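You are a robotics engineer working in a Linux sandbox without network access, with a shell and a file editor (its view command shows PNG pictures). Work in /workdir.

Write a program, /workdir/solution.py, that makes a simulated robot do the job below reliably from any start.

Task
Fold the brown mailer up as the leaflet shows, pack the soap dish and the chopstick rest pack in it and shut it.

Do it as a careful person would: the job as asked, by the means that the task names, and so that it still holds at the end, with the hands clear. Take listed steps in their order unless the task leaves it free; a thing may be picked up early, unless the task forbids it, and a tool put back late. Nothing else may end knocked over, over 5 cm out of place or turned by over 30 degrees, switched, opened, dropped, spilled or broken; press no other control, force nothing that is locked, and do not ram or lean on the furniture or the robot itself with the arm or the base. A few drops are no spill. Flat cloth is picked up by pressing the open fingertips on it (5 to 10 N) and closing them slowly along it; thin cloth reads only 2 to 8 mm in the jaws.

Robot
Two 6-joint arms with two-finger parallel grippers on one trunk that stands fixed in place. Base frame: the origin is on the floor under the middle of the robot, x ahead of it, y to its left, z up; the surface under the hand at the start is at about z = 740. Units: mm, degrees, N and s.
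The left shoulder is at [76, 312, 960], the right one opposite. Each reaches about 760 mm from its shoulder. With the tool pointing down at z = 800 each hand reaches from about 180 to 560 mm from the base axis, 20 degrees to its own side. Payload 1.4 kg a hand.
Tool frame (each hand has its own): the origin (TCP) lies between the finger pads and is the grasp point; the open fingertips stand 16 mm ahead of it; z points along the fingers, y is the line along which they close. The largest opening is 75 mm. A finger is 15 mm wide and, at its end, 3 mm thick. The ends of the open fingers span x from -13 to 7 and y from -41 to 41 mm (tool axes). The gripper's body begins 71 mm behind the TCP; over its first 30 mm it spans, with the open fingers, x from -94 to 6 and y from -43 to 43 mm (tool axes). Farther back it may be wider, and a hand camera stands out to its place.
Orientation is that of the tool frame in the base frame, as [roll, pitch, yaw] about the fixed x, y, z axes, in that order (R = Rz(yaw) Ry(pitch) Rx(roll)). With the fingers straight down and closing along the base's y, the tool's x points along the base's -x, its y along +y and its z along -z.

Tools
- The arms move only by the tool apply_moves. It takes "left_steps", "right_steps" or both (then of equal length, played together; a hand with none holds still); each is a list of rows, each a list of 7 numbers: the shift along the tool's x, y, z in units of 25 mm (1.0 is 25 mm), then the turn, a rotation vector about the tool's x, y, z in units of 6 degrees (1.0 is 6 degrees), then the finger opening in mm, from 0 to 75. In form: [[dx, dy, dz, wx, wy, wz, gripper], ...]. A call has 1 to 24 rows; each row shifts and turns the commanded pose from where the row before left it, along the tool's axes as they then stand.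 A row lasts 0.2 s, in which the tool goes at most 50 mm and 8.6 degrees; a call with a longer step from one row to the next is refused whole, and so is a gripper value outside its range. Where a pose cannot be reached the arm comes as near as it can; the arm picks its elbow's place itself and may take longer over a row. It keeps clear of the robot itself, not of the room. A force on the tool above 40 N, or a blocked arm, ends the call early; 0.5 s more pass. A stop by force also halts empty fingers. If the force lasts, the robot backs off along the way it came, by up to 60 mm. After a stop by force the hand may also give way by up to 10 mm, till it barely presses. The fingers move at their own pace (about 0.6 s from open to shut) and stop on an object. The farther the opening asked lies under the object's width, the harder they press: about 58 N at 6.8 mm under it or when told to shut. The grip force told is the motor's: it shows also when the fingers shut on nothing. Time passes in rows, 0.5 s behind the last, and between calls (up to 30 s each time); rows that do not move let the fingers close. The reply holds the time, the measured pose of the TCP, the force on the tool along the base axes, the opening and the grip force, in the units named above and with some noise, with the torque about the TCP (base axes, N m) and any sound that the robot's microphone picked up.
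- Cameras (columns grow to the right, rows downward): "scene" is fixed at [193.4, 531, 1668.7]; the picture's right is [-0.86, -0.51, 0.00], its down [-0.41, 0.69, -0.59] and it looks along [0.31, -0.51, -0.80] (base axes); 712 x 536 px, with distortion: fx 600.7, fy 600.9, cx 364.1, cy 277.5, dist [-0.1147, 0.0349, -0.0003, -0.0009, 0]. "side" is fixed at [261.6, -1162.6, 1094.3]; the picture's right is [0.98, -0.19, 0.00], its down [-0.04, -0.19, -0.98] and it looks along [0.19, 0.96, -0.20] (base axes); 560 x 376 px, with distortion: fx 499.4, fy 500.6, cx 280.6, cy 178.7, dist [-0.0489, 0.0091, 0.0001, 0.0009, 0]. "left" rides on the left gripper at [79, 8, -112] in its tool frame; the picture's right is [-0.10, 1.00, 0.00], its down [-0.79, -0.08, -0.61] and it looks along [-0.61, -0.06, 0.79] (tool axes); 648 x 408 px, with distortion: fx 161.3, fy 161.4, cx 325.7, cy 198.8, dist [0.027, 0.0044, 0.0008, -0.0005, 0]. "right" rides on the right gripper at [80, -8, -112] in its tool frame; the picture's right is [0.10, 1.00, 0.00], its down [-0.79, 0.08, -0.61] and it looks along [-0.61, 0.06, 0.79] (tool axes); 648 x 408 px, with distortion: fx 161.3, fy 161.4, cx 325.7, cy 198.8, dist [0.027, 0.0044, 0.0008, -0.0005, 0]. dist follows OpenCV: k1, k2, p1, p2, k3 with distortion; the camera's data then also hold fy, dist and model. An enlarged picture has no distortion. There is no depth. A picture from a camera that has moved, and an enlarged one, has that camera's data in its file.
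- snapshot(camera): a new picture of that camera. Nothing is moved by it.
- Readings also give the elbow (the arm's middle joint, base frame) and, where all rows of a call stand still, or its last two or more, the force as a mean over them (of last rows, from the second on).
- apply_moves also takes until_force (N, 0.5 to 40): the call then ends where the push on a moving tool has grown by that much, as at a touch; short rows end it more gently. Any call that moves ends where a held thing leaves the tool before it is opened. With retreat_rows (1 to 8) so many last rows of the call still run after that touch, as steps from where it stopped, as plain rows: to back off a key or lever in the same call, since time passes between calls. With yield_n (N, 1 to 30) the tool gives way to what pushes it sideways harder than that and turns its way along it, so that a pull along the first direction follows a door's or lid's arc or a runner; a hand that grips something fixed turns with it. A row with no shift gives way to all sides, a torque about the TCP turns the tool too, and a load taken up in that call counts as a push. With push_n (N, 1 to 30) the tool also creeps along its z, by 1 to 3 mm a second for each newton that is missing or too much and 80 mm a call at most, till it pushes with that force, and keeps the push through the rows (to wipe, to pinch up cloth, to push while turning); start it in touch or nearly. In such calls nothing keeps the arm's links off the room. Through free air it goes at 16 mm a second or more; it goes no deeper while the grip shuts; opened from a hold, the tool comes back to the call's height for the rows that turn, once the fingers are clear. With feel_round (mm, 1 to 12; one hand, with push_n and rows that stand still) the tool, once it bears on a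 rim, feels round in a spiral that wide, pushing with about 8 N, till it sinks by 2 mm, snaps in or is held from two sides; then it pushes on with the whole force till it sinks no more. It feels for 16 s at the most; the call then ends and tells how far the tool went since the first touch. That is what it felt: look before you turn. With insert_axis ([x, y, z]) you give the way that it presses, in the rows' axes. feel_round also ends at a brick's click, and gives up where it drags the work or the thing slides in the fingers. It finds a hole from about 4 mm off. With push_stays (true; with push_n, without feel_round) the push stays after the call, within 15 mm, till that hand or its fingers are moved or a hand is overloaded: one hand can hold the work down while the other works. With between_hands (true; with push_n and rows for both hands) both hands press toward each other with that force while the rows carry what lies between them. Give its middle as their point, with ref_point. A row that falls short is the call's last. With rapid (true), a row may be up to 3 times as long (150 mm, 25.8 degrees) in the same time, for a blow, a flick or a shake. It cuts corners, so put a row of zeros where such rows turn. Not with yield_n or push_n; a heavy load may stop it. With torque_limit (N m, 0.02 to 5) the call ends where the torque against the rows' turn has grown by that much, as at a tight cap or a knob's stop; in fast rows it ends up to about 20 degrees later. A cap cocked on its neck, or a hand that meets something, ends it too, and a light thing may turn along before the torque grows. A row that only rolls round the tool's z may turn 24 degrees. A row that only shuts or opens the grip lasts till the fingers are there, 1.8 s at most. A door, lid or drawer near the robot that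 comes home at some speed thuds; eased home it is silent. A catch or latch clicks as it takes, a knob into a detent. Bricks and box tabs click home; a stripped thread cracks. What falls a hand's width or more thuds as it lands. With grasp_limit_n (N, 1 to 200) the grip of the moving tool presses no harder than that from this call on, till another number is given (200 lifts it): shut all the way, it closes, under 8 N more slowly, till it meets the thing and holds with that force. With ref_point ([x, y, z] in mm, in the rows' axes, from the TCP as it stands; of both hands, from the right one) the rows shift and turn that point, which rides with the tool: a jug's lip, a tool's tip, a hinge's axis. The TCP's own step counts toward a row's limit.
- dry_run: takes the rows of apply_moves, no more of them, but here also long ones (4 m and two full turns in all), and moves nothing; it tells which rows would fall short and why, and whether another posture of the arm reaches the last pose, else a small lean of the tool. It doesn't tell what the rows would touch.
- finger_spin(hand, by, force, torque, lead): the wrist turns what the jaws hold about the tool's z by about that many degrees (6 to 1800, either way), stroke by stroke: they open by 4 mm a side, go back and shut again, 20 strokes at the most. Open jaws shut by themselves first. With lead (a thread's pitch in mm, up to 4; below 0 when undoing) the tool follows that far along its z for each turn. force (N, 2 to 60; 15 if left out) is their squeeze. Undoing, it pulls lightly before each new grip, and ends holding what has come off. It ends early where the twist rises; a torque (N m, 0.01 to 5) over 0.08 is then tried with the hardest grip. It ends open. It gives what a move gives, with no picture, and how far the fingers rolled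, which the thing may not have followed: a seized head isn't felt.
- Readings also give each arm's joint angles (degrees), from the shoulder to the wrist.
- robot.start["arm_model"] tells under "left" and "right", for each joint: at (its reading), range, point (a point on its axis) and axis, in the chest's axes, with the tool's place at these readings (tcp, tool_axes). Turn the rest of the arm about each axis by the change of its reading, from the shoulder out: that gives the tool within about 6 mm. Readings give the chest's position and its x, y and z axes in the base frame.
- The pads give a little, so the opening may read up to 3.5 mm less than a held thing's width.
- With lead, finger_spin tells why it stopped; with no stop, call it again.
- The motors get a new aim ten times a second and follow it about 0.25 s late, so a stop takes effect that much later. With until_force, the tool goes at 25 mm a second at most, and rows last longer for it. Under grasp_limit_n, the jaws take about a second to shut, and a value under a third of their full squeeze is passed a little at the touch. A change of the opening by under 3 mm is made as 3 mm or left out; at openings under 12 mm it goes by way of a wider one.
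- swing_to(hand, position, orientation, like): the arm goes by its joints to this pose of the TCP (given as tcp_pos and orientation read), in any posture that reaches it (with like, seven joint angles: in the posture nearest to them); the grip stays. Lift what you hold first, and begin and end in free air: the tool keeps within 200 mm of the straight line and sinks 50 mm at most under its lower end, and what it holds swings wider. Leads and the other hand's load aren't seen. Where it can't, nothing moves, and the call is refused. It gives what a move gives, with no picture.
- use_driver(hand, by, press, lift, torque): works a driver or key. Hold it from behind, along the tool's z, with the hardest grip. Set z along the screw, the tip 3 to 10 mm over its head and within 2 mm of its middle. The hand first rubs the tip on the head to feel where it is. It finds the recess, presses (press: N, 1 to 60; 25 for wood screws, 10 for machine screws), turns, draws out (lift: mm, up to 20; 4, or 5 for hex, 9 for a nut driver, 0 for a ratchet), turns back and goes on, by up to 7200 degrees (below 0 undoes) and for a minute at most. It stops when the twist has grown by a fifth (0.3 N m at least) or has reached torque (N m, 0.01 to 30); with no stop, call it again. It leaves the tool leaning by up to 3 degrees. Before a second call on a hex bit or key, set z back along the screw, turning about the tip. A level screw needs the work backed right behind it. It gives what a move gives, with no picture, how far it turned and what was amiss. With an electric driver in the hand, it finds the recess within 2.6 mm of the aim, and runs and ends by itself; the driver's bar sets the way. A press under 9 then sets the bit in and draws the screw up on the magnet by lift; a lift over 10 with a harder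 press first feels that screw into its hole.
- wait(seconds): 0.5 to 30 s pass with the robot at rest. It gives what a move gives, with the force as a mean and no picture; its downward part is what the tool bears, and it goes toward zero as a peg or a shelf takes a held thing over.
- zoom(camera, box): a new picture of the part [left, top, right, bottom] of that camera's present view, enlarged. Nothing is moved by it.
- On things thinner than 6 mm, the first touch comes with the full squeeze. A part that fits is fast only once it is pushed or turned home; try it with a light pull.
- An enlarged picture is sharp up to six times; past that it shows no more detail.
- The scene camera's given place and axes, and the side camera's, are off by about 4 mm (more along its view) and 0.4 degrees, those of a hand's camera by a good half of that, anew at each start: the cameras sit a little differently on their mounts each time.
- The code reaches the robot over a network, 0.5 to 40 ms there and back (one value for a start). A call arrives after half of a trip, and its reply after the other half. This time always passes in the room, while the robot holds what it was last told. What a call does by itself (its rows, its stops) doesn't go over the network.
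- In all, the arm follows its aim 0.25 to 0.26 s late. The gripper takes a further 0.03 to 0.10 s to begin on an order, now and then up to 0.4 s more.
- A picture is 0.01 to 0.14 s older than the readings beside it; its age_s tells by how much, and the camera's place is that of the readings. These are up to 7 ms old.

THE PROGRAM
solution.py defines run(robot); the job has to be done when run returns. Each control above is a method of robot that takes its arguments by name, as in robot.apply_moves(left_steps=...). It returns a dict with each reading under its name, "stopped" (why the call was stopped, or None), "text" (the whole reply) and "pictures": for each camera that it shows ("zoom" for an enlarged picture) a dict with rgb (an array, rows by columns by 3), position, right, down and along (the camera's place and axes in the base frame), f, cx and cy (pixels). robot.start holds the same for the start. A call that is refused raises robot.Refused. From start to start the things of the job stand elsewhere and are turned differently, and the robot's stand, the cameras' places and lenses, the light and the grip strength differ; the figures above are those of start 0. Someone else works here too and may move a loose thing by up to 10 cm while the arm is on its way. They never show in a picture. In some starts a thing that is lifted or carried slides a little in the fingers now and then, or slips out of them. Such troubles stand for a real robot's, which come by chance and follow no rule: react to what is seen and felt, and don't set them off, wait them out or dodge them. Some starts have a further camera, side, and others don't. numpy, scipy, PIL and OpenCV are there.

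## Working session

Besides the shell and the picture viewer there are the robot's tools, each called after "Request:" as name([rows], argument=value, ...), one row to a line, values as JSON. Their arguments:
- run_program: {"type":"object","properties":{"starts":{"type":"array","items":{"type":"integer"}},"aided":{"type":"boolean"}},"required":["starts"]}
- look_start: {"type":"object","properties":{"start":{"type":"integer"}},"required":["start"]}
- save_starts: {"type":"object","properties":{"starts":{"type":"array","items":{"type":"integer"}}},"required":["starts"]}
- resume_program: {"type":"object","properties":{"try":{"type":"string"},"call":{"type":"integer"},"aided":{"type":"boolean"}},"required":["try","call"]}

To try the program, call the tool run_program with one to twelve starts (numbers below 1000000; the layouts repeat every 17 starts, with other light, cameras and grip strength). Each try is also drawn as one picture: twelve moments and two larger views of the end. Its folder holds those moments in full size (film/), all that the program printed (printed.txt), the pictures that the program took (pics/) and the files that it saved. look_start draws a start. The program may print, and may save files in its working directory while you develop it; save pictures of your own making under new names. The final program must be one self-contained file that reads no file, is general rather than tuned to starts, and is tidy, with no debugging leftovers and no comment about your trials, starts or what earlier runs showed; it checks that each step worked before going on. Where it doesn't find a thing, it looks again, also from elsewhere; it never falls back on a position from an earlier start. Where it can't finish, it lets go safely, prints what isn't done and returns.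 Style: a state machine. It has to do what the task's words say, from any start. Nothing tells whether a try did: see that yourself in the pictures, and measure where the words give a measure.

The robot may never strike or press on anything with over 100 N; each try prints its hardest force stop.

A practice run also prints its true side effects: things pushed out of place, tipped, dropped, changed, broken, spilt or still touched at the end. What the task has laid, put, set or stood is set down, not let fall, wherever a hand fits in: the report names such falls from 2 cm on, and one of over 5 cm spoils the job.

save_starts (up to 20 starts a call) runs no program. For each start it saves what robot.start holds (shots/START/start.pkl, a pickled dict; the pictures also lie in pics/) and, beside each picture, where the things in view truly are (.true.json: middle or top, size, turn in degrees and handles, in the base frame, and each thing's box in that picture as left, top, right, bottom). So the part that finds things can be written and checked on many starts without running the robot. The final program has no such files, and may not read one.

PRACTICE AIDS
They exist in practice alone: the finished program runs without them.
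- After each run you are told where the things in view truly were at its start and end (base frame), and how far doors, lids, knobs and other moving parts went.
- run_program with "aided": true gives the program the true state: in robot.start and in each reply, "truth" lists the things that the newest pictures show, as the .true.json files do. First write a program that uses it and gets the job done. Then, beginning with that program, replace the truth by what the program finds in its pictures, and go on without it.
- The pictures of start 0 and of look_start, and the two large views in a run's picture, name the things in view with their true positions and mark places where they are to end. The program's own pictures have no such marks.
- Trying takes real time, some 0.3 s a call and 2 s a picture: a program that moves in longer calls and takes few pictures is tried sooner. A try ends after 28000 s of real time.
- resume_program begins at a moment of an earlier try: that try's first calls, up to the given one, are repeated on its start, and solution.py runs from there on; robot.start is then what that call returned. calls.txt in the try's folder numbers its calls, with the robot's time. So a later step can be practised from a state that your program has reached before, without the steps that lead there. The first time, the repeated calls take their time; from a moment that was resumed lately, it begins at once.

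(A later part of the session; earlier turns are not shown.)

```bash
cd /workdir && wc -l src/*.py && ls runs | tail -12 && ls runs/078_start6 | head -30
```

```text
  137 src/base.py
  142 src/find.py
  343 src/fit.py
  468 src/job.py
  117 src/model.py
  303 src/rig.py
  324 src/work.py
 1834 total
073_start6
073_start7
074_start7
075_start7
076_start7
077_start7
078_start11
078_start13
078_start16
078_start6
078_start7
078_start9
calls.txt
cp0.pkl
cp129.pkl
cp206.pkl
cp232.pkl
cp25.pkl
cp255.pkl
cp270.pkl
cp304.pkl
cp331.pkl
cp363.pkl
cp382.pkl
cp396.pkl
cp397.pkl
cp410.pkl
cp411.pkl
cp424.pkl
cp425.pkl
cp438.pkl
cp466.pkl
cp480.pkl
cp503.pkl
cp517.pkl
cp541.pkl
cp556.pkl
cp580.pkl
cp594.pkl
cp618.pkl
cp632.pkl
cp656.pkl
```

```bash
cd /workdir && cat src/work.py
```

```text
FULL = 200.0                      # the grip limit that means none
CENTRE = frame(None, (0, 60, 0))  # the middle of the flat blank
DEPTH = ndimage.distance_transform_edt(RASTER > 0) / 2


class Crease:
    """A place on a crease, with the directions in which its panel lies flat (out) and rises (up)."""

    def __init__(self, mailer, name, along=0.0):
        parent, point, axis, _ = PANELS[name]
        T = mailer.frames()[NAMES.index(parent)]
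        self.point = apply(T, vec(*point, CARD / 2 + 0.5) + along * np.abs(axis))
        self.axis, self.up = T[:3, :3] @ axis, T[:3, 2]
        self.out = np.cross(self.up, self.axis)

    def ray(self, angle):
        return cos(angle) * self.out + sin(angle) * self.up

    def at(self, angle, radius, behind=0.0):
        """A point of the panel at this fold, or behind its outer face."""
        return self.point + radius * self.ray(angle) - behind * self.ray(angle + 90)

    def hand(self, tilt, lean, way):
        """Tool axes with the jaws across the crease, tilted toward the parent panel and leaning along the crease."""
        ahead = way * self.axis
        level = np.column_stack([ahead, np.cross(self.up, ahead), self.up])
        return rot(self.axis, tilt) @ level @ attitude(0, lean)


class Worker:
    """The skills that the job is made of."""

    def __init__(self, robot):
        self.rig = Rig(robot)
        self.left, self.right = self.arms = [self.rig.arms[hand] for hand in HANDS]
        self.mailer = None
        self.edge = self.far = None
        self.fast = {}         # the creases that are locked, with their angles
        self.carrier = None    # the arm that holds an item

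    def look(self, *outcomes, **unsure):
        """Bring the mailer's model and the hands' places up to date; tells how far its corners have moved.

        Each outcome names the angles that some creases may have now; the one that fits the pictures best is kept.
        """
        before, free = self.mailer, [arm for arm in self.arms if not arm.aim.force.any()]
        for arm in free:
            arm.correct()
        for attempt in range(3):
            guesses = [before.copy(**{**angles, **self.fast}) for angles in outcomes or [{}]]
            if attempt:
                guesses = [relocate(self.rig.view("scene"), guess) for guess in guesses]
            if attempt == 2:
                unsure = {**dict.fromkeys(FOLDS, 20), **unsure}
            corners = np.vstack([hull for guess in guesses for hull in guess.hulls()])
            views = [self.rig.view(name, corners) for name in self.rig.fixed] + [self.rig.view(hand) for hand in HANDS]
            trials = [(guess, unsure) for guess in guesses] + [(before.copy(**self.fast), {})] * bool(unsure)
            found = max((track(copy.deepcopy(views), *trial, self.fast) for trial in trials), key=lambda fit: fit.support)
            found = mend(views, found, self.fast)
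            if found.quality > 0.5:
                self.mailer = found
                for arm in free:
                    arm.correct(found.offsets[arm.hand][:3])
                self.left.obstacles = self.right.obstacles = facing_points(found.frames(), GRID_PANEL, GRID, views[0].pivot)[0]
                return np.linalg.norm(found.hulls()[0] - before.hulls()[0], axis=1).max()
        raise Trouble("the mailer is not to be seen as expected")

    def park(self, *arms):
        places = {arm: frame(attitude(arm.side * 35, 15), (300, -arm.side * 400, TABLE + 190)) for arm in arms}
        away = {arm: arm.route(place, None, 110) for arm, place in places.items()
                if np.linalg.norm(place - arm.aim.pose) > 8}
        if away:
            self.rig.move(away)

    def approach(self, plan, height=90):
        """Bring the hands to the start of a plan, and plan anew while the mailer is found moved."""
        for _ in range(4):
            paths = plan()
            self.rig.move({arm: arm.route(path[0].pose, path[0].grip, height) for arm, path in paths.items()}, FULL)
            if self.look() < 10:
                return plan()
        raise Trouble("the mailer does not stay in place")

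    def easiest(self, arm, path, crease, leans=(0, 10, 20)):
        """The path at a crease with the first lean that leaves the joints enough room, or else the most."""
        return max((path(crease, lean, way) for lean in leans for way in (1, -1)),
                   key=lambda aims: min(arm.room([aim.pose for aim in aims]), 12))

    def let_go(self):
        """Set down what is carried, open the jaws and take both hands away from the work."""
        paths = {}
        for arm in self.arms:
            pose = arm.aim.pose
            if arm is self.carrier and arm.width > 30:
                pose = frame(pose[:3, :3], (*pose[:2, 3], TABLE + 8))
                self.rig.move({arm: [Aim(pose, 0, pace=8)]})
            back = max((shifted(pose, -d * pose[:3, 2]) for d in (60, 40, 20, 0)), key=lambda T: min(arm.room([T]), 1))
            paths[arm] = [*[Aim(pose, min(arm.width + 20, 75) * (arm.width > 1))] * 3, Aim(back, pace=15)]
        self.carrier = None
        self.rig.move(paths, FULL)
        self.rig.settle(*self.arms)
        self.park(*self.arms)

    def hover(self, arm, point):
        """Bring a hand's camera as nearly over a point as the arm allows, with the fingertips at the point's height."""
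        poses = [frame(R, point - share * (R @ (80, 0, -128)) * (1, 1, 0))
                 for share in (1, 0.6, 0.2, -0.4) for turn in (20, 40, 0, -20) for lean in (0, 10, 20)
                 for R in [attitude(arm.bearing(point)[0] + turn * arm.side, lean)]]
        self.park(*(other for other in self.arms if other is not arm))
        best = max(poses, key=lambda pose: min(arm.room([pose]), clearance(pose, 0, arm.obstacles) / 2, 8))
        self.rig.move({arm: arm.route(best, 0, point[2] - TABLE)})

    def lookouts(self):
        """Yields where the hands stand, and then at each of the further places to look from."""
        yield
        self.park(*self.arms)
        yield
        for spot in (None, (250, 200), (330, 450)):
            for arm in self.arms[::-1]:
                self.hover(arm, vec(spot[0], -arm.side * spot[1], TABLE + 190) if spot else self.mailer.pose[:3, 3] + 130 * Z)
                yield

    def locate(self, name):
        """The pose of an item."""
        for _ in self.lookouts():
            pose = find_item([self.rig.view(camera) for camera in ("scene", *HANDS)], name, self.mailer, self.edge, self.far)
            if pose is not None:
                return pose
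        raise Trouble(f"the {name} is not to be seen")

    def nudge(self, arm, top):
        """Drag an item that lies awkwardly toward the middle of the arm's reach, under a fingertip on its top."""
        way = unit((vec(400, -400 * arm.side, 0) - top) * (1, 1, 0))
        start = max((frame(attitude(arm.bearing(top)[0], lean), top) for lean in (0, 10, 20, 30, 40, 50, -10, -20, -30)),
                    key=lambda pose: min(arm.room([pose, shifted(pose, 100 * way)]), 8))
        end, force = shifted(start, 100 * way), 2.5 * way - 5 * Z
        self.rig.move({arm: arm.route(shifted(start, 25 * Z), 0, 90)}, FULL)
        self.rig.settle(arm)
        self.rig.move({arm: [Aim(start, force=-5 * Z, pace=8), Aim(end, force=force, pace=12), Aim(end), Aim(shifted(end, 70 * Z))]})

    def transfer(self, name, ways):
        """Carry an item. ways(arm, item) lists the choices, each as a cost and the fingertips' poses from taking to putting."""
        def plan(item):
            options = []
            for arm in self.arms:
                for cost, poses in ways(arm, item):
                    room = arm.room([*poses, shifted(poses[0], 50 * Z)])
                    options.append((20 * min(room, 8) + 0.05 * (room - arm.bearing(item[:3, 3])[1]) - cost, arm, poses))
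            return max(options, key=lambda option: option[0])[1:]

        before = np.inf
        for _ in range(6):
            item = self.locate(name)
            arm, poses = plan(item)
            self.park(*(other for other in self.arms if other is not arm))
            if arm.room(poses[:2]) < 4 or abs(poses[0][2, 1]) > sin(8):
                self.nudge(arm, item[:3, 3] + (ITEMS[name][0][2] - 3) * Z)
            elif np.linalg.norm(item[:3, 3] - before) < 20:
                break
            else:
                self.rig.move({arm: arm.route(shifted(poses[0], 50 * Z), 75, 90)}, FULL)
                before = item[:3, 3]
            self.look()
        else:
            raise Trouble(f"the {name} cannot be reached")
        take, *between, above, put = poses
        self.rig.move({arm: arm.route(shifted(take, 22 * Z), 75, poses[1][2, 3] - TABLE)})
        self.rig.settle(arm)
        self.rig.move({arm: [Aim(take, 75, pace=8)]})
        self.rig.move({arm: [Aim(take, 0)] * 6}, 10)
        self.carrier = arm
        self.rig.move({arm: [Aim(shifted(take, 15 * Z), pace=8), *(Aim(pose, pace=20) for pose in (*between, above))]})
        self.rig.settle(arm)
        if abs(arm.width - ITEMS[name][0][1]) > 8:
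            raise Trouble(f"the {name} is not in the hand")
        self.rig.move({arm: [Aim(frame(put[:3, :3], (*above[:2, 3], put[2, 3] + 25)), pace=12),
                             *[Aim(shifted(put, 10 * Z), pace=6)] * 2, Aim(put, force=-1.5 * Z, pace=4)]})
        self.carrier = None
        self.rig.move({arm: [*[Aim(put, arm.width + 10)] * 3, Aim(above, pace=15)]})
        return arm

    def slide(self, goal):
        """One stroke that drags the flat blank toward a pose, under a fingertip of each hand."""
        def stroke(arm, poses, turn):
            def path(lean):
                first, *rest = (frame(attitude(heading, lean), point) for point in points)
                return [Aim(shifted(first, 40 * Z), 0), Aim(first, pace=10), Aim(first, force=-5 * Z),
                        *(Aim(pose, force=3.5 * unit(step) - 5 * Z) for pose, step in zip(rest, np.diff(points, axis=0))),
                        Aim(rest[-1]), Aim(shifted(rest[-1], 60 * Z))]

            toward = poses[0][:3, :3].T @ rot(Z, -turn / 2) @ (-arm.side * Y)
            spots = [radius * toward + Z * (CARD + 1) for radius in range(160, 40, -5)]
            spots = [p for p in spots if DEPTH[tuple(((apply(CENTRE, p)[:2] - RASTER_ORIGIN) * 2).astype(int)[::-1])] > 14]
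            points = max(([apply(T, spot) for T in poses] for spot in spots), key=lambda line: min(225, *(p[0] for p in line)))
            heading, distance = max(map(arm.bearing, points), key=lambda bearing: bearing[1])
            return max(map(path, (np.clip((distance - 440) / 4, 10, 35), 20, 10, 0, -10, -20)),
                       key=lambda aims: min(arm.room([aim.pose for aim in aims]), 10))

        def plan():
            start = self.mailer.pose @ CENTRE
            shift = 1.3 * ((goal @ CENTRE)[:3, 3] - start[:3, 3]) * (1, 1, 0)
            shift *= min(1.0, 130 / np.linalg.norm(shift))
            outline = apply(inv(start), np.vstack(self.mailer.hulls()))
            for share in (1, 0.6, 0.3, 0):
                turn = share * np.clip(1.25 * wrap(yaw_of(goal) - self.mailer.yaw), -55, 55)
                poses = [frame(rot(Z, s * turn) @ start[:3, :3], start[:3, 3] + s * shift) for s in np.linspace(0, 1, 13)]
                reach = [apply(T, outline)[:, 0].max() for T in poses]
                if max(reach) <= max(self.far - 15, reach[0]):
                    break
            strokes = ({arm: stroke(arm, poses[:count], turn) for arm in self.arms} for count in (13, 10, 7, 4))
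            return max(strokes, key=lambda paths: min(3, *(arm.room([aim.pose for aim in paths[arm]]) for arm in paths)))

        self.rig.move(self.approach(plan, 60))
        self.mailer = find_blank([self.rig.view(camera) for camera in ("scene", *HANDS)])
        self.look()

    def lever(self, arm, name, length, along, tilt, leans=(0, 10, 20)):
        """Raise a panel a step: one finger pins its parent while the other lifts its edge as the hand tilts."""
        double = name.startswith("inner")
        rest = min(self.mailer.angles[name] * (1 + double), 48.0)
        pin, bite = 69 + 2 * double - length * cos(rest), length * sin(rest)
        press, squeeze, tilt = (22, 13, 42 if double else 28) if bite < 5 else (16, 13, tilt)
        moment = 190 if name in ("front", "tuck") else 110
        tilts = np.linspace(0, tilt, math.ceil(tilt / 5) + 1)[1:]
        lifts = np.minimum(1.0, (bite + pin * sin(tilts)) / length)
        widths = pin * cos(tilts) + length * np.sqrt(1 - lifts ** 2)
        shut = lifts[-1] > 0.7
        last = pin * cos(tilt) + 3 if shut else widths[-1]

        def path(crease, lean, way):
            foot = crease.point - pin * crease.out + (2 + 5 * sin(lean)) * Z

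            def aim(tilt, width, grip, force, moment=0.0, share=1.0):
                T = pad_at(crease.hand(tilt, lean, way), foot + 3 * Z * sin(max(tilt, 0)), width, crease.out)
                return Aim(T, grip, -force * Z, share * np.cross(foot - T[:3, 3], -force * Z) + moment * crease.axis, 4)

            down = aim(-2.2, 75, 75, 0)
            leave = frame(crease.hand(0, lean, way), crease.point + 10 * crease.out + 40 * Z)
            return [Aim(shifted(down.pose, Z * (bite + 25)), 75), Aim(shifted(down.pose, 5 * Z), pace=10),
                    down, aim(-2.2, 75, 75, press, 0, 0.7), *[aim(-2.2, 69 + 2 * double, 59, press, 0, 0.7)] * 4,
                    *(aim(t, w, max(w - 12 - min(t / 6, 4) * (bite < 5), pin * cos(t) + 3), press, moment * min(t / 14, 1 + t / 100))
                      for t, w in zip(tilts, widths)),
                    *(aim(tilt, w, max(w - 12, last), press, 1.5 * moment) for w in np.linspace(widths[-1], last, 8 * shut)),
                    *[aim(tilt, last, last - (12 + 4 * (bite < 5)) * (not shut), press, 1.3 * moment)] * 2,
                    *(aim(tilt, w, w, 0.7 * press) for w in np.linspace(last, 75, 5)[1:]),
                    aim(tilt, 75, 75, 0), Aim(leave), Aim(shifted(leave, 45 * Z))]

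        def plan():
            return {arm: self.easiest(arm, path, Crease(self.mailer, "top" + name[-1] if double else name, along), leans)}

        aims = self.approach(plan)[arm]
        self.rig.move({arm: aims[:2]})
        self.rig.settle(arm)
        reached = tilt + (90 if shut else math.degrees(math.asin(lifts[-1])))
        self.rig.move({arm: aims[2:]}, squeeze)
        self.look({name: 0.55 * (reached / (1 + double) - 11)}, **{name: (8 + 0.15 * reached) / (1 + double)})

    def pin(self, arm, name, behind, along, tilt, force, leans=(0, 10, 20)):
        """A path on which closed fingers press the floor down, this far behind one of its creases."""
        def path(crease, lean, way):
            height = 1 + 3 * sin(abs(tilt)) + 5 * sin(lean)
            spot = frame(crease.hand(tilt, lean, way), crease.point - behind * crease.out + height * Z)
            return [Aim(shifted(spot, 30 * Z), 0), Aim(spot, pace=10), Aim(spot, force=-force * Z)]

        return self.easiest(arm, path, Crease(self.mailer, name, along), leans)

    def scoop(self, arm, name, along, edge, angle, moment, leans=(0, 10, 20)):
        """A path on which one finger slips under a raised edge and folds the crease up to this angle."""
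        def path(crease, lean, way):
            def aim(a, inset, load, height=0.0):
                R = crease.hand(np.interp(a, (80, 145), (-58, -35)), lean, way)
                point = crease.at(a, length - inset, np.interp(a, (0, 15, 120), (0, 1.5, 2))) + height * Z
                force = load * moment * np.interp(a, (0, 20, 145), (0, 0.5, 1)) / (length - inset) * crease.ray(a + 90)
                return Aim(pad_at(R, point, 22, Z), 22, force, pace=10)

            reach, gap = (edge - crease.point) @ crease.out, edge[2] - TABLE
            length, rest = math.hypot(reach, gap), atan2(gap, reach)
            low = np.clip(gap / 2 - 2, 2, 4) + 5 * sin(lean)
            first, last = aim(0, -12, 0, low), aim(0.45 * angle - 10, -15, 0)
            return [Aim(shifted(first.pose, 30 * Z), 22), first, aim(0, length - reach + min(gap - 3, 12), 0, low),
                    *(aim(a, 14, 1) for a in np.linspace(rest + 700 / length, angle, 16)), *[aim(angle, 14, 1)] * 2,
                    *(aim(s * angle, 14, 2 * s - 1) for s in (0.85, 0.7, 0.5)), last, Aim(shifted(last.pose, 30 * (Z + crease.out)))]

        return self.easiest(arm, path, Crease(self.mailer, name, along), leans)

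    def hold_and_push(self, holder, pusher, plan, finish=None):
        """Play a plan in which one hand holds the mailer down while the other follows its path."""
        paths = self.approach(lambda: dict(zip((holder, pusher), plan())))
        self.rig.move({holder: paths[holder], pusher: paths[pusher][:2]})
        self.rig.settle(pusher)
        self.rig.move({pusher: paths[pusher][2:]})
        if finish:
            finish()
        self.rig.move({holder: [paths[holder][1]] * 3 + paths[holder][:1]})

    def carry(self, goal):
        """Move the mailer over the table to a pose, held by its front wall."""
        def plan():
            crease, options = Crease(self.mailer, "front"), []
            angle = min(self.mailer.angles["front"] + 8, 90)
            before = [arm for arm in self.arms if apply(inv(self.mailer.pose) @ arm.kin.chest, arm.kin.base)[1] < -150]
            for arm, along, lean, way, share in itertools.product(before or self.arms, (30, -30), (0, 15), (1, -1), (1, 0.7, 0.4)):
                hold = frame(crease.hand(angle - 90, lean, way), crease.at(angle - 4, 38) + along * crease.axis)
                poses = [blend(self.mailer.pose, goal, s) @ inv(self.mailer.pose) @ hold for s in np.linspace(0, share, 7)]
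                poses = [shifted(hold, -50 * hold[:3, 2]), *poses, shifted(poses[-1], -50 * poses[-1][:3, 2])]
                room = arm.room(poses)
                options.append((10 * min(room, 8) + 30 * share + 0.1 * (room - lean), arm, poses))
            _, arm, poses = max(options, key=lambda option: option[0])
            self.park(*(other for other in self.arms if other is not arm))
            return {arm: [Aim(poses[0], 30), Aim(poses[1], pace=12), *[Aim(poses[1], 0)] * 4,
                          *(Aim(T, pace=15) for T in poses[2:-1]), *[Aim(poses[-2], 30)] * 3, Aim(poses[-1])]}

        for _ in range(4):
            miss = inv(goal) @ self.mailer.pose
            if np.linalg.norm(miss[:2, 3]) < 13 and abs(yaw_of(miss)) < 5:
                return
            paths = self.approach(plan, 110)
            (aims,) = paths.values()
            self.rig.move(paths)
            self.mailer.pose = aims[-2].pose @ inv(aims[1].pose) @ self.mailer.pose
            self.look(front=5)
        raise Trouble("the mailer could not be brought to its place")
```

```bash
cd /workdir && cat src/job.py | head -250
```

```text
# How the lid may stand once it has been drawn down: shut, ajar, sprung open, or stopped by its wings.
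LID_STATES = [dict(lid=88, tuck=91), dict(lid=70, tuck=100), dict(lid=40, tuck=58), dict(lid=12, tuck=54)]


class Job(Worker):
    """The states of the job. Each does a step, checks it and names the state that follows."""

    def __init__(self, robot):
        super().__init__(robot)
        self.lid_arm = self.front_arm = None
        self.locked = ""    # the tags of the side walls that are home
        self.packed = {}    # the items that were seen well placed in the mailer, with their places in it

    def survey(self):
        """Find the blank and the table's margins, and calibrate the arms and cameras on the blank."""
        self.park(*self.arms)
        views = [self.rig.view(camera) for camera in ("scene", *HANDS)]
        blank = find_blank(views)
        for view in views:
            learn_card(view, blank)
        blank = fit_mailer(views, blank, FLAT, {}, (24, 18, 14, 10, 7, 5, 4, 3, 3))
        middle, sightings = apply(blank.pose @ CENTRE, np.zeros(3)), []
        for dx, dy, z, lean, roll, sway in ((0, 170, 110, 0, 0, 0), (-60, 110, 50, 25, -45, 10), (0, 140, 60, 15, 60, 0),
                                            (30, 150, 40, 20, 10, 40), (-40, 130, 60, 10, 100, 0), (0, 260, 100, 10, 20, 0)):
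            centre = vec(np.clip(middle[0], 350, 440) + dx, np.clip(middle[1], -50, 50), TABLE + z)
            self.rig.move({arm: [Aim(frame(attitude(arm.side * 25, lean, arm.side * roll, arm.side * sway),
                                           centre - arm.side * dy * Y), 0)] for arm in self.arms}, FULL)
            sightings += [(self.rig.view(arm.hand), arm.q) for arm in self.arms]
        sightings += [(self.rig.view(name, np.vstack(blank.hulls())), None) for name in self.rig.fixed]
        good = []
        for view, q in sightings:
            learn_card(view, blank)
            if fit_mailer([view], blank, [1e-3] * 6, {}, (24, 24, 18, 14, 10, 10, 7, 5, 4, 3, 3)).quality > 0.65:
                good.append((view, q))
        names = [view.name for view, _ in good]
        if min(names.count(hand) for hand in HANDS) < 4 or "scene" not in names:
            raise Trouble("the blank is not to be seen well")
        self.mailer = Mailer(self.rig.calibrate(good, blank.pose))
        self.edge, self.far = find_margins(self.rig.view("scene"), self.mailer)
        return "clear_table"

    def clear_table(self):
        """Put the items aside, out of the blank's way."""
        def ways(arm, item):
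            spot = (max(self.edge + 80, 380), math.copysign(465, item[1, 3]), TABLE)
            across = rot(Z, arm.bearing(item[:3, 3])[0]) @ Y
            for yaw, way, lean in itertools.product(range(0, 360, 30), (0, 180), range(-15, 41, 5)):
                R = rot(across, -lean) @ attitude(yaw_of(item) + way)
                take = frame(R, item[:3, 3] + Z * (4 + 30 * abs(R[2, 1])))
                put = frame(rot(Z, yaw), spot) @ inv(item) @ take
                if abs(wrap(yaw - yaw_of(item))) < 120:
                    yield abs(lean) + 120 * abs(R[2, 1]) + abs(sin(yaw)), [take, shifted(take, 25 * Z), shifted(put, 25 * Z), put]

        for name in ITEMS:
            place = self.locate(name)[:3, 3]
            if abs(place[1]) < 430 or place[0] > 480:
                self.transfer(name, ways)
                return "clear_table"
        return "place_blank"

    def place_blank(self):
        """Drag the blank until it lies crosswise, with its lid to one side."""
        side = 1 if abs(self.mailer.yaw) > 90 else -1
        self.lid_arm, self.front_arm = (self.right, self.left)[::side]
        goal = frame(rot(Z, 90 + 90 * side), (np.clip(self.far - 285, 365, 400), 40 * side, TABLE))
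        miss = inv(goal) @ self.mailer.pose
        if np.linalg.norm(miss[:2, 3]) < 18 and abs(yaw_of(miss)) < 6:
            return "lift_edges"
        self.slide(goal)
        return "place_blank"

    def lift_edges(self):
        """Bend the tuck flap and the front wall up far enough for a finger to get under them."""
        if self.mailer.angles["tuck"] < 22:
            self.park(self.front_arm)
            self.lever(self.lid_arm, "tuck", 54.2, 0, 50)
        elif self.mailer.angles["front"] < 11:
            self.park(self.lid_arm)
            self.lever(self.front_arm, "front", 60, -30 * np.sign(self.mailer.pose[0, 0]), 48)
        else:
            return "raise_walls"
        return "lift_edges"

    def raise_walls(self):
        """Press the front wall flat, hold the blank down by it and press the back wall flat too, so that both stay upright."""
        def lift(crease, lean, way):
            def aim(angle, radius, moment):
                R = crease.hand(np.interp(angle, (90, 145), (-58, -35)), lean, way)
                return Aim(frame(R, crease.at(angle, radius, 3 * (angle > 60))), 0, moment / radius * crease.ray(angle + 90), pace=15)

            tuck = self.mailer.angles["tuck"]
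            under = 176 + max(54 * cos(tuck) - (54 * sin(tuck) - 8.5) / 1.28, 10)
            first = aim(1.3, under + 25, 0)
            return [Aim(shifted(first.pose, 30 * Z), 0), first, aim(1.3, under, 0), aim(8, under - 8, 100),
                    *(aim(a, min(under - 14, 196), 250) for a in range(16, 61, 11)),
                    *(aim(a, r, 280) for a, r in ((66, 170), (70, 130), (75, 90), (82, 60))),
                    *(aim(a, 46, np.interp(a, (90, 135, 160), (250, 380, 1000))) for a in range(90, 171, 8))]

        def plan():
            return {back: self.pin(back, "back", 48, -along, -40, 22),
                    front: self.scoop(front, "front", along, self.mailer.point("front", along, -117.5), 138, 420)}

        def lean_on(arm, angle, force, tilt):
            crease = creases[arm]
            return Aim(frame(rot(crease.axis, tilt) @ axes[arm], crease.at(angle, 46, 4) + 2.5 * crease.out), 0,
                       -force * (Z + 0.18 * crease.out), pace=8)

        front, back, along = self.front_arm, self.lid_arm, -33 * np.sign(self.mailer.pose[0, 0])
        paths = self.approach(plan)
        creases = {front: Crease(self.mailer, "front", along), back: Crease(self.mailer, "back", -along)}
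        lifting = self.easiest(back, lift, creases[back])
        axes = {front: paths[front][-6].pose[:3, :3], back: lifting[-1].pose[:3, :3]}
        self.rig.move({back: paths[back], front: paths[front][:2]})
        self.rig.settle(front)
        self.rig.move({front: [*paths[front][2:-5], lean_on(front, 140, 11, -20), *[lean_on(front, 156, 17, -20)] * 3]})
        self.rig.move({front: [Aim(front.tip, force=-16 * Z)]})
        self.rig.move({back: paths[back][1::-1]})
        self.rig.move({back: back.route(lifting[0].pose, 0, 60) + lifting[1:2]})
        self.rig.settle(back)
        self.rig.move({back: lifting[2:]})
        self.rig.robot.wait(seconds=10)
        self.rig.move({back: [lean_on(back, 160, 19, -20)]})
        self.rig.move({front: [lean_on(front, 160, 14, 10)] * 10})
        self.rig.move({front: [lean_on(front, 160, 14, -20)]})
        for arm in (back, front):
            away = frame(rot(creases[arm].axis, -20) @ axes[arm], creases[arm].at(30, 110))
            self.rig.move({arm: [*(lean_on(arm, a, (a - 90) / 8, -20) for a in (150, 130, 110, 90)), Aim(away, pace=15)]})
        ears = [name for name in CREASES if "ear" in name]
        self.look(dict(front=90, back=90, lid=-23, **dict.fromkeys(ears, -25)),
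                  front=10, back=10, lid=6, tuck=8, **dict.fromkeys(ears, 12))
        return "place_box"

    def place_box(self):
        """Bring the mailer within easy reach, with its front to the robot, so that each hand has one side of it."""
        self.carry(frame(rot(Z, -90), (416 if len(self.locked) < 2 else 408, 0, TABLE)))
        return "lift_side" if len(self.locked) < 2 else "pack" if len(self.packed) < len(ITEMS) else "fold_wings"

    @property
    def side(self):
        """The side of the mailer that is folded next: its tag, the hand on that side and the other hand."""
        return ("L", self.left, self.right) if self.locked else ("R", self.right, self.left)

    def side_edge(self, tag):
        return self.mailer.point("inner" + tag, 223.3 if tag == "R" else -223.3, 0)

    def pin_beside(self, holder, tag, force=11):
        return self.pin(holder, "outer" + tag, 128, -4, 22, force, (20,))

    def lift_side(self):
        """Lever the edge of the side wall off the table."""
        tag, arm, other = self.side
        if self.side_edge(tag)[2] > TABLE + 9 or self.mailer.angles["outer" + tag] > 25:
            return "fold_ears"
        self.park(other)
        self.lever(arm, "inner" + tag, 65, -2, 42, (26,))
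        return "lift_side"

    def fold_ears(self):
        """Push each ear in until it nearly touches its wall, so that it stays square."""
        def sweep(side, _, way):
            def aim(angle, load):
                R = side.hand(np.interp(angle, (70, 150), (-46, -60)),
                              np.interp(angle, (30, 110), (-4, 8) if wall == "front" else (12, 30)), way)
                point = ear.at(max(angle, 0), 41, np.interp(angle, (0, 60), (14, 5))) + 53 * (ear.ray(min(angle, 0)) - ear.out)
                return Aim(frame(R, point), 0, 2 * load * ear.ray(angle + 90), pace=12)

            ear, rest = Crease(self.mailer, name, 76 if wall == "back" else -76), self.mailer.angles[name]
            first, last = Aim(shifted(aim(rest, 0).pose, -18 * ear.ray(max(rest, 0) + 90))), aim(65, 0)
            return [Aim(shifted(first.pose, 45 * side.out + 25 * Z), 0), first, *(aim(a, 1) for a in np.linspace(rest + 10, 165, 12)),
                    *[aim(165, 1)] * 20, aim(130, 0.5), aim(95, 0), last, Aim(shifted(last.pose, 60 * side.out + 25 * Z))]

        tag, pusher, holder = self.side
        for wall in ("back", "front"):
            name = f"{wall}_ear{tag}"
            if self.mailer.angles[name] < 80 and self.mailer.angles["outer" + tag] < 25:
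                self.hold_and_push(holder, pusher, lambda: (
                    self.pin_beside(holder, tag), self.easiest(pusher, sweep, Crease(self.mailer, "outer" + tag), (0,))))
                self.look({name: 93, wall: 83}, **{name: 20, wall: 5})
                return "fold_ears"
        return "square_walls"

    def square_walls(self):
        """Push the front and back walls upright again, so that their ears lie low enough for the side walls."""
        def push(side, lean, way):
            crease = Crease(self.mailer, wall, 83 if tag == "R" else -83)
            first, last = (frame(side.hand(-63, lean, way), crease.at(a, 33, 7)) for a in (self.mailer.angles[wall] - 28, 94))
            clear = Aim(shifted(first, 65 * side.out + 20 * Z), 0)
            return [clear, Aim(first), *[Aim(last, force=-4 * crease.out, pace=8)] * 6, Aim(first), clear]

        tag, pusher, holder = self.side
        for wall in ("front", "back") * 2:
            if self.mailer.angles[wall] < 86.5 and self.mailer.angles["outer" + tag] < 25:
                self.hold_and_push(holder, pusher, lambda: (
                    self.pin_beside(holder, tag, 20), self.easiest(pusher, push, Crease(self.mailer, "outer" + tag), (12, 5))))
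                self.look({wall: 89}, **{wall: 4})
        return "raise_side"

    def look_at_side(self, *outcomes):
        """Look at the side wall; each outcome tells the angles that its foot and its knee may have."""
        tag = self.side[0]
        self.look(*({"outer" + tag: outer, "inner" + tag: knee / 2} for outer, knee in outcomes), front=4, back=4,
                  **{"outer" + tag: 7, "inner" + tag: 7, "front_ear" + tag: 5, "back_ear" + tag: 5})

    def raise_side(self):
        """Fold the side wall up against the ears, and bend its knee."""
        tag, pusher, holder = self.side
        outer, knee = self.mailer.angles["outer" + tag], self.mailer.knee(tag)
        if outer < 25:
            self.hold_and_push(holder, pusher, lambda: (
                self.pin_beside(holder, tag), self.scoop(pusher, "outer" + tag, -4, self.side_edge(tag), 100, 400, (15,))))
            self.look_at_side((42, knee), (outer, knee))
        elif knee < 45 and outer < 75:
            self.hold_and_push(holder, pusher, lambda: (self.pin_beside(holder, tag), self.roll(pusher, tag, False)))
            self.look_at_side((48, 62), (outer, knee))
        else:
            return "roll_side"
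        return "raise_side"

    def roll(self, arm, tag, home):
        """A path on which one finger bends a side wall's knee; to roll it home, the jaws then go down over the wall."""
        def path(crease, lean, way):
            def aim(outer, knee, radius, force, behind=0.0):
                angle = outer + knee
                point = (crease.at(outer, 60) + 6.7 * crease.ray(outer + min(0.65 * knee, 90)) + radius * crease.ray(angle)
                         - (behind + np.interp(angle, (150, 190), (4.5, 1.5))) * crease.ray(angle + 90))
                R = crease.hand(np.interp(angle, (100, 190), (-25, 0) if home else (-55, -25)), lean, way)
                return Aim(pad_at(R, point, 38 * home, crease.out), 38 * home, -force * Z - min(force, 1) * crease.out, pace=7)

            outer, knee = self.mailer.angles["outer" + tag], min(self.mailer.knee(tag), 110)
            radius = 14 if home else 20
            first = aim(outer, knee, radius, 0, 18)
            aims = [Aim(shifted(first.pose, 30 * crease.out), first.grip), first,
                    *(aim(a, knee, radius, 1) for a in np.linspace(outer, 90, 6))]
            if home:
                return [*aims, *[aim(90, 110, 14, 11)] * 8, aim(90, 140, 18, 8), aim(90, 148, 30, 5),
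                        *[aim(90, 152, 59, 2)] * 3]
            return [*aims, *(aim(92, k, 20, k / 20) for k in np.linspace(knee, 115, 24)), aim(90, 85, 20, 2),
                    aim(65, 70, 20, 0), aim(40, 55, 20, 0, 20)]

        return self.easiest(arm, path, Crease(self.mailer, "outer" + tag, -4), (22,))

    def roll_side(self):
        """Roll the inner wall over the ears, squeeze its foot to the slots, and stroke it down in a light grip until the tabs click."""
        def squeeze():
            wide = pusher.aim
            low = shifted(wide.pose, (wide.grip - 12) / 2 * Crease(self.mailer, "outer" + tag).out)
            high = shifted(low, 12 * Z)
            if pusher.tip[2, 3] < TABLE + 25:
```

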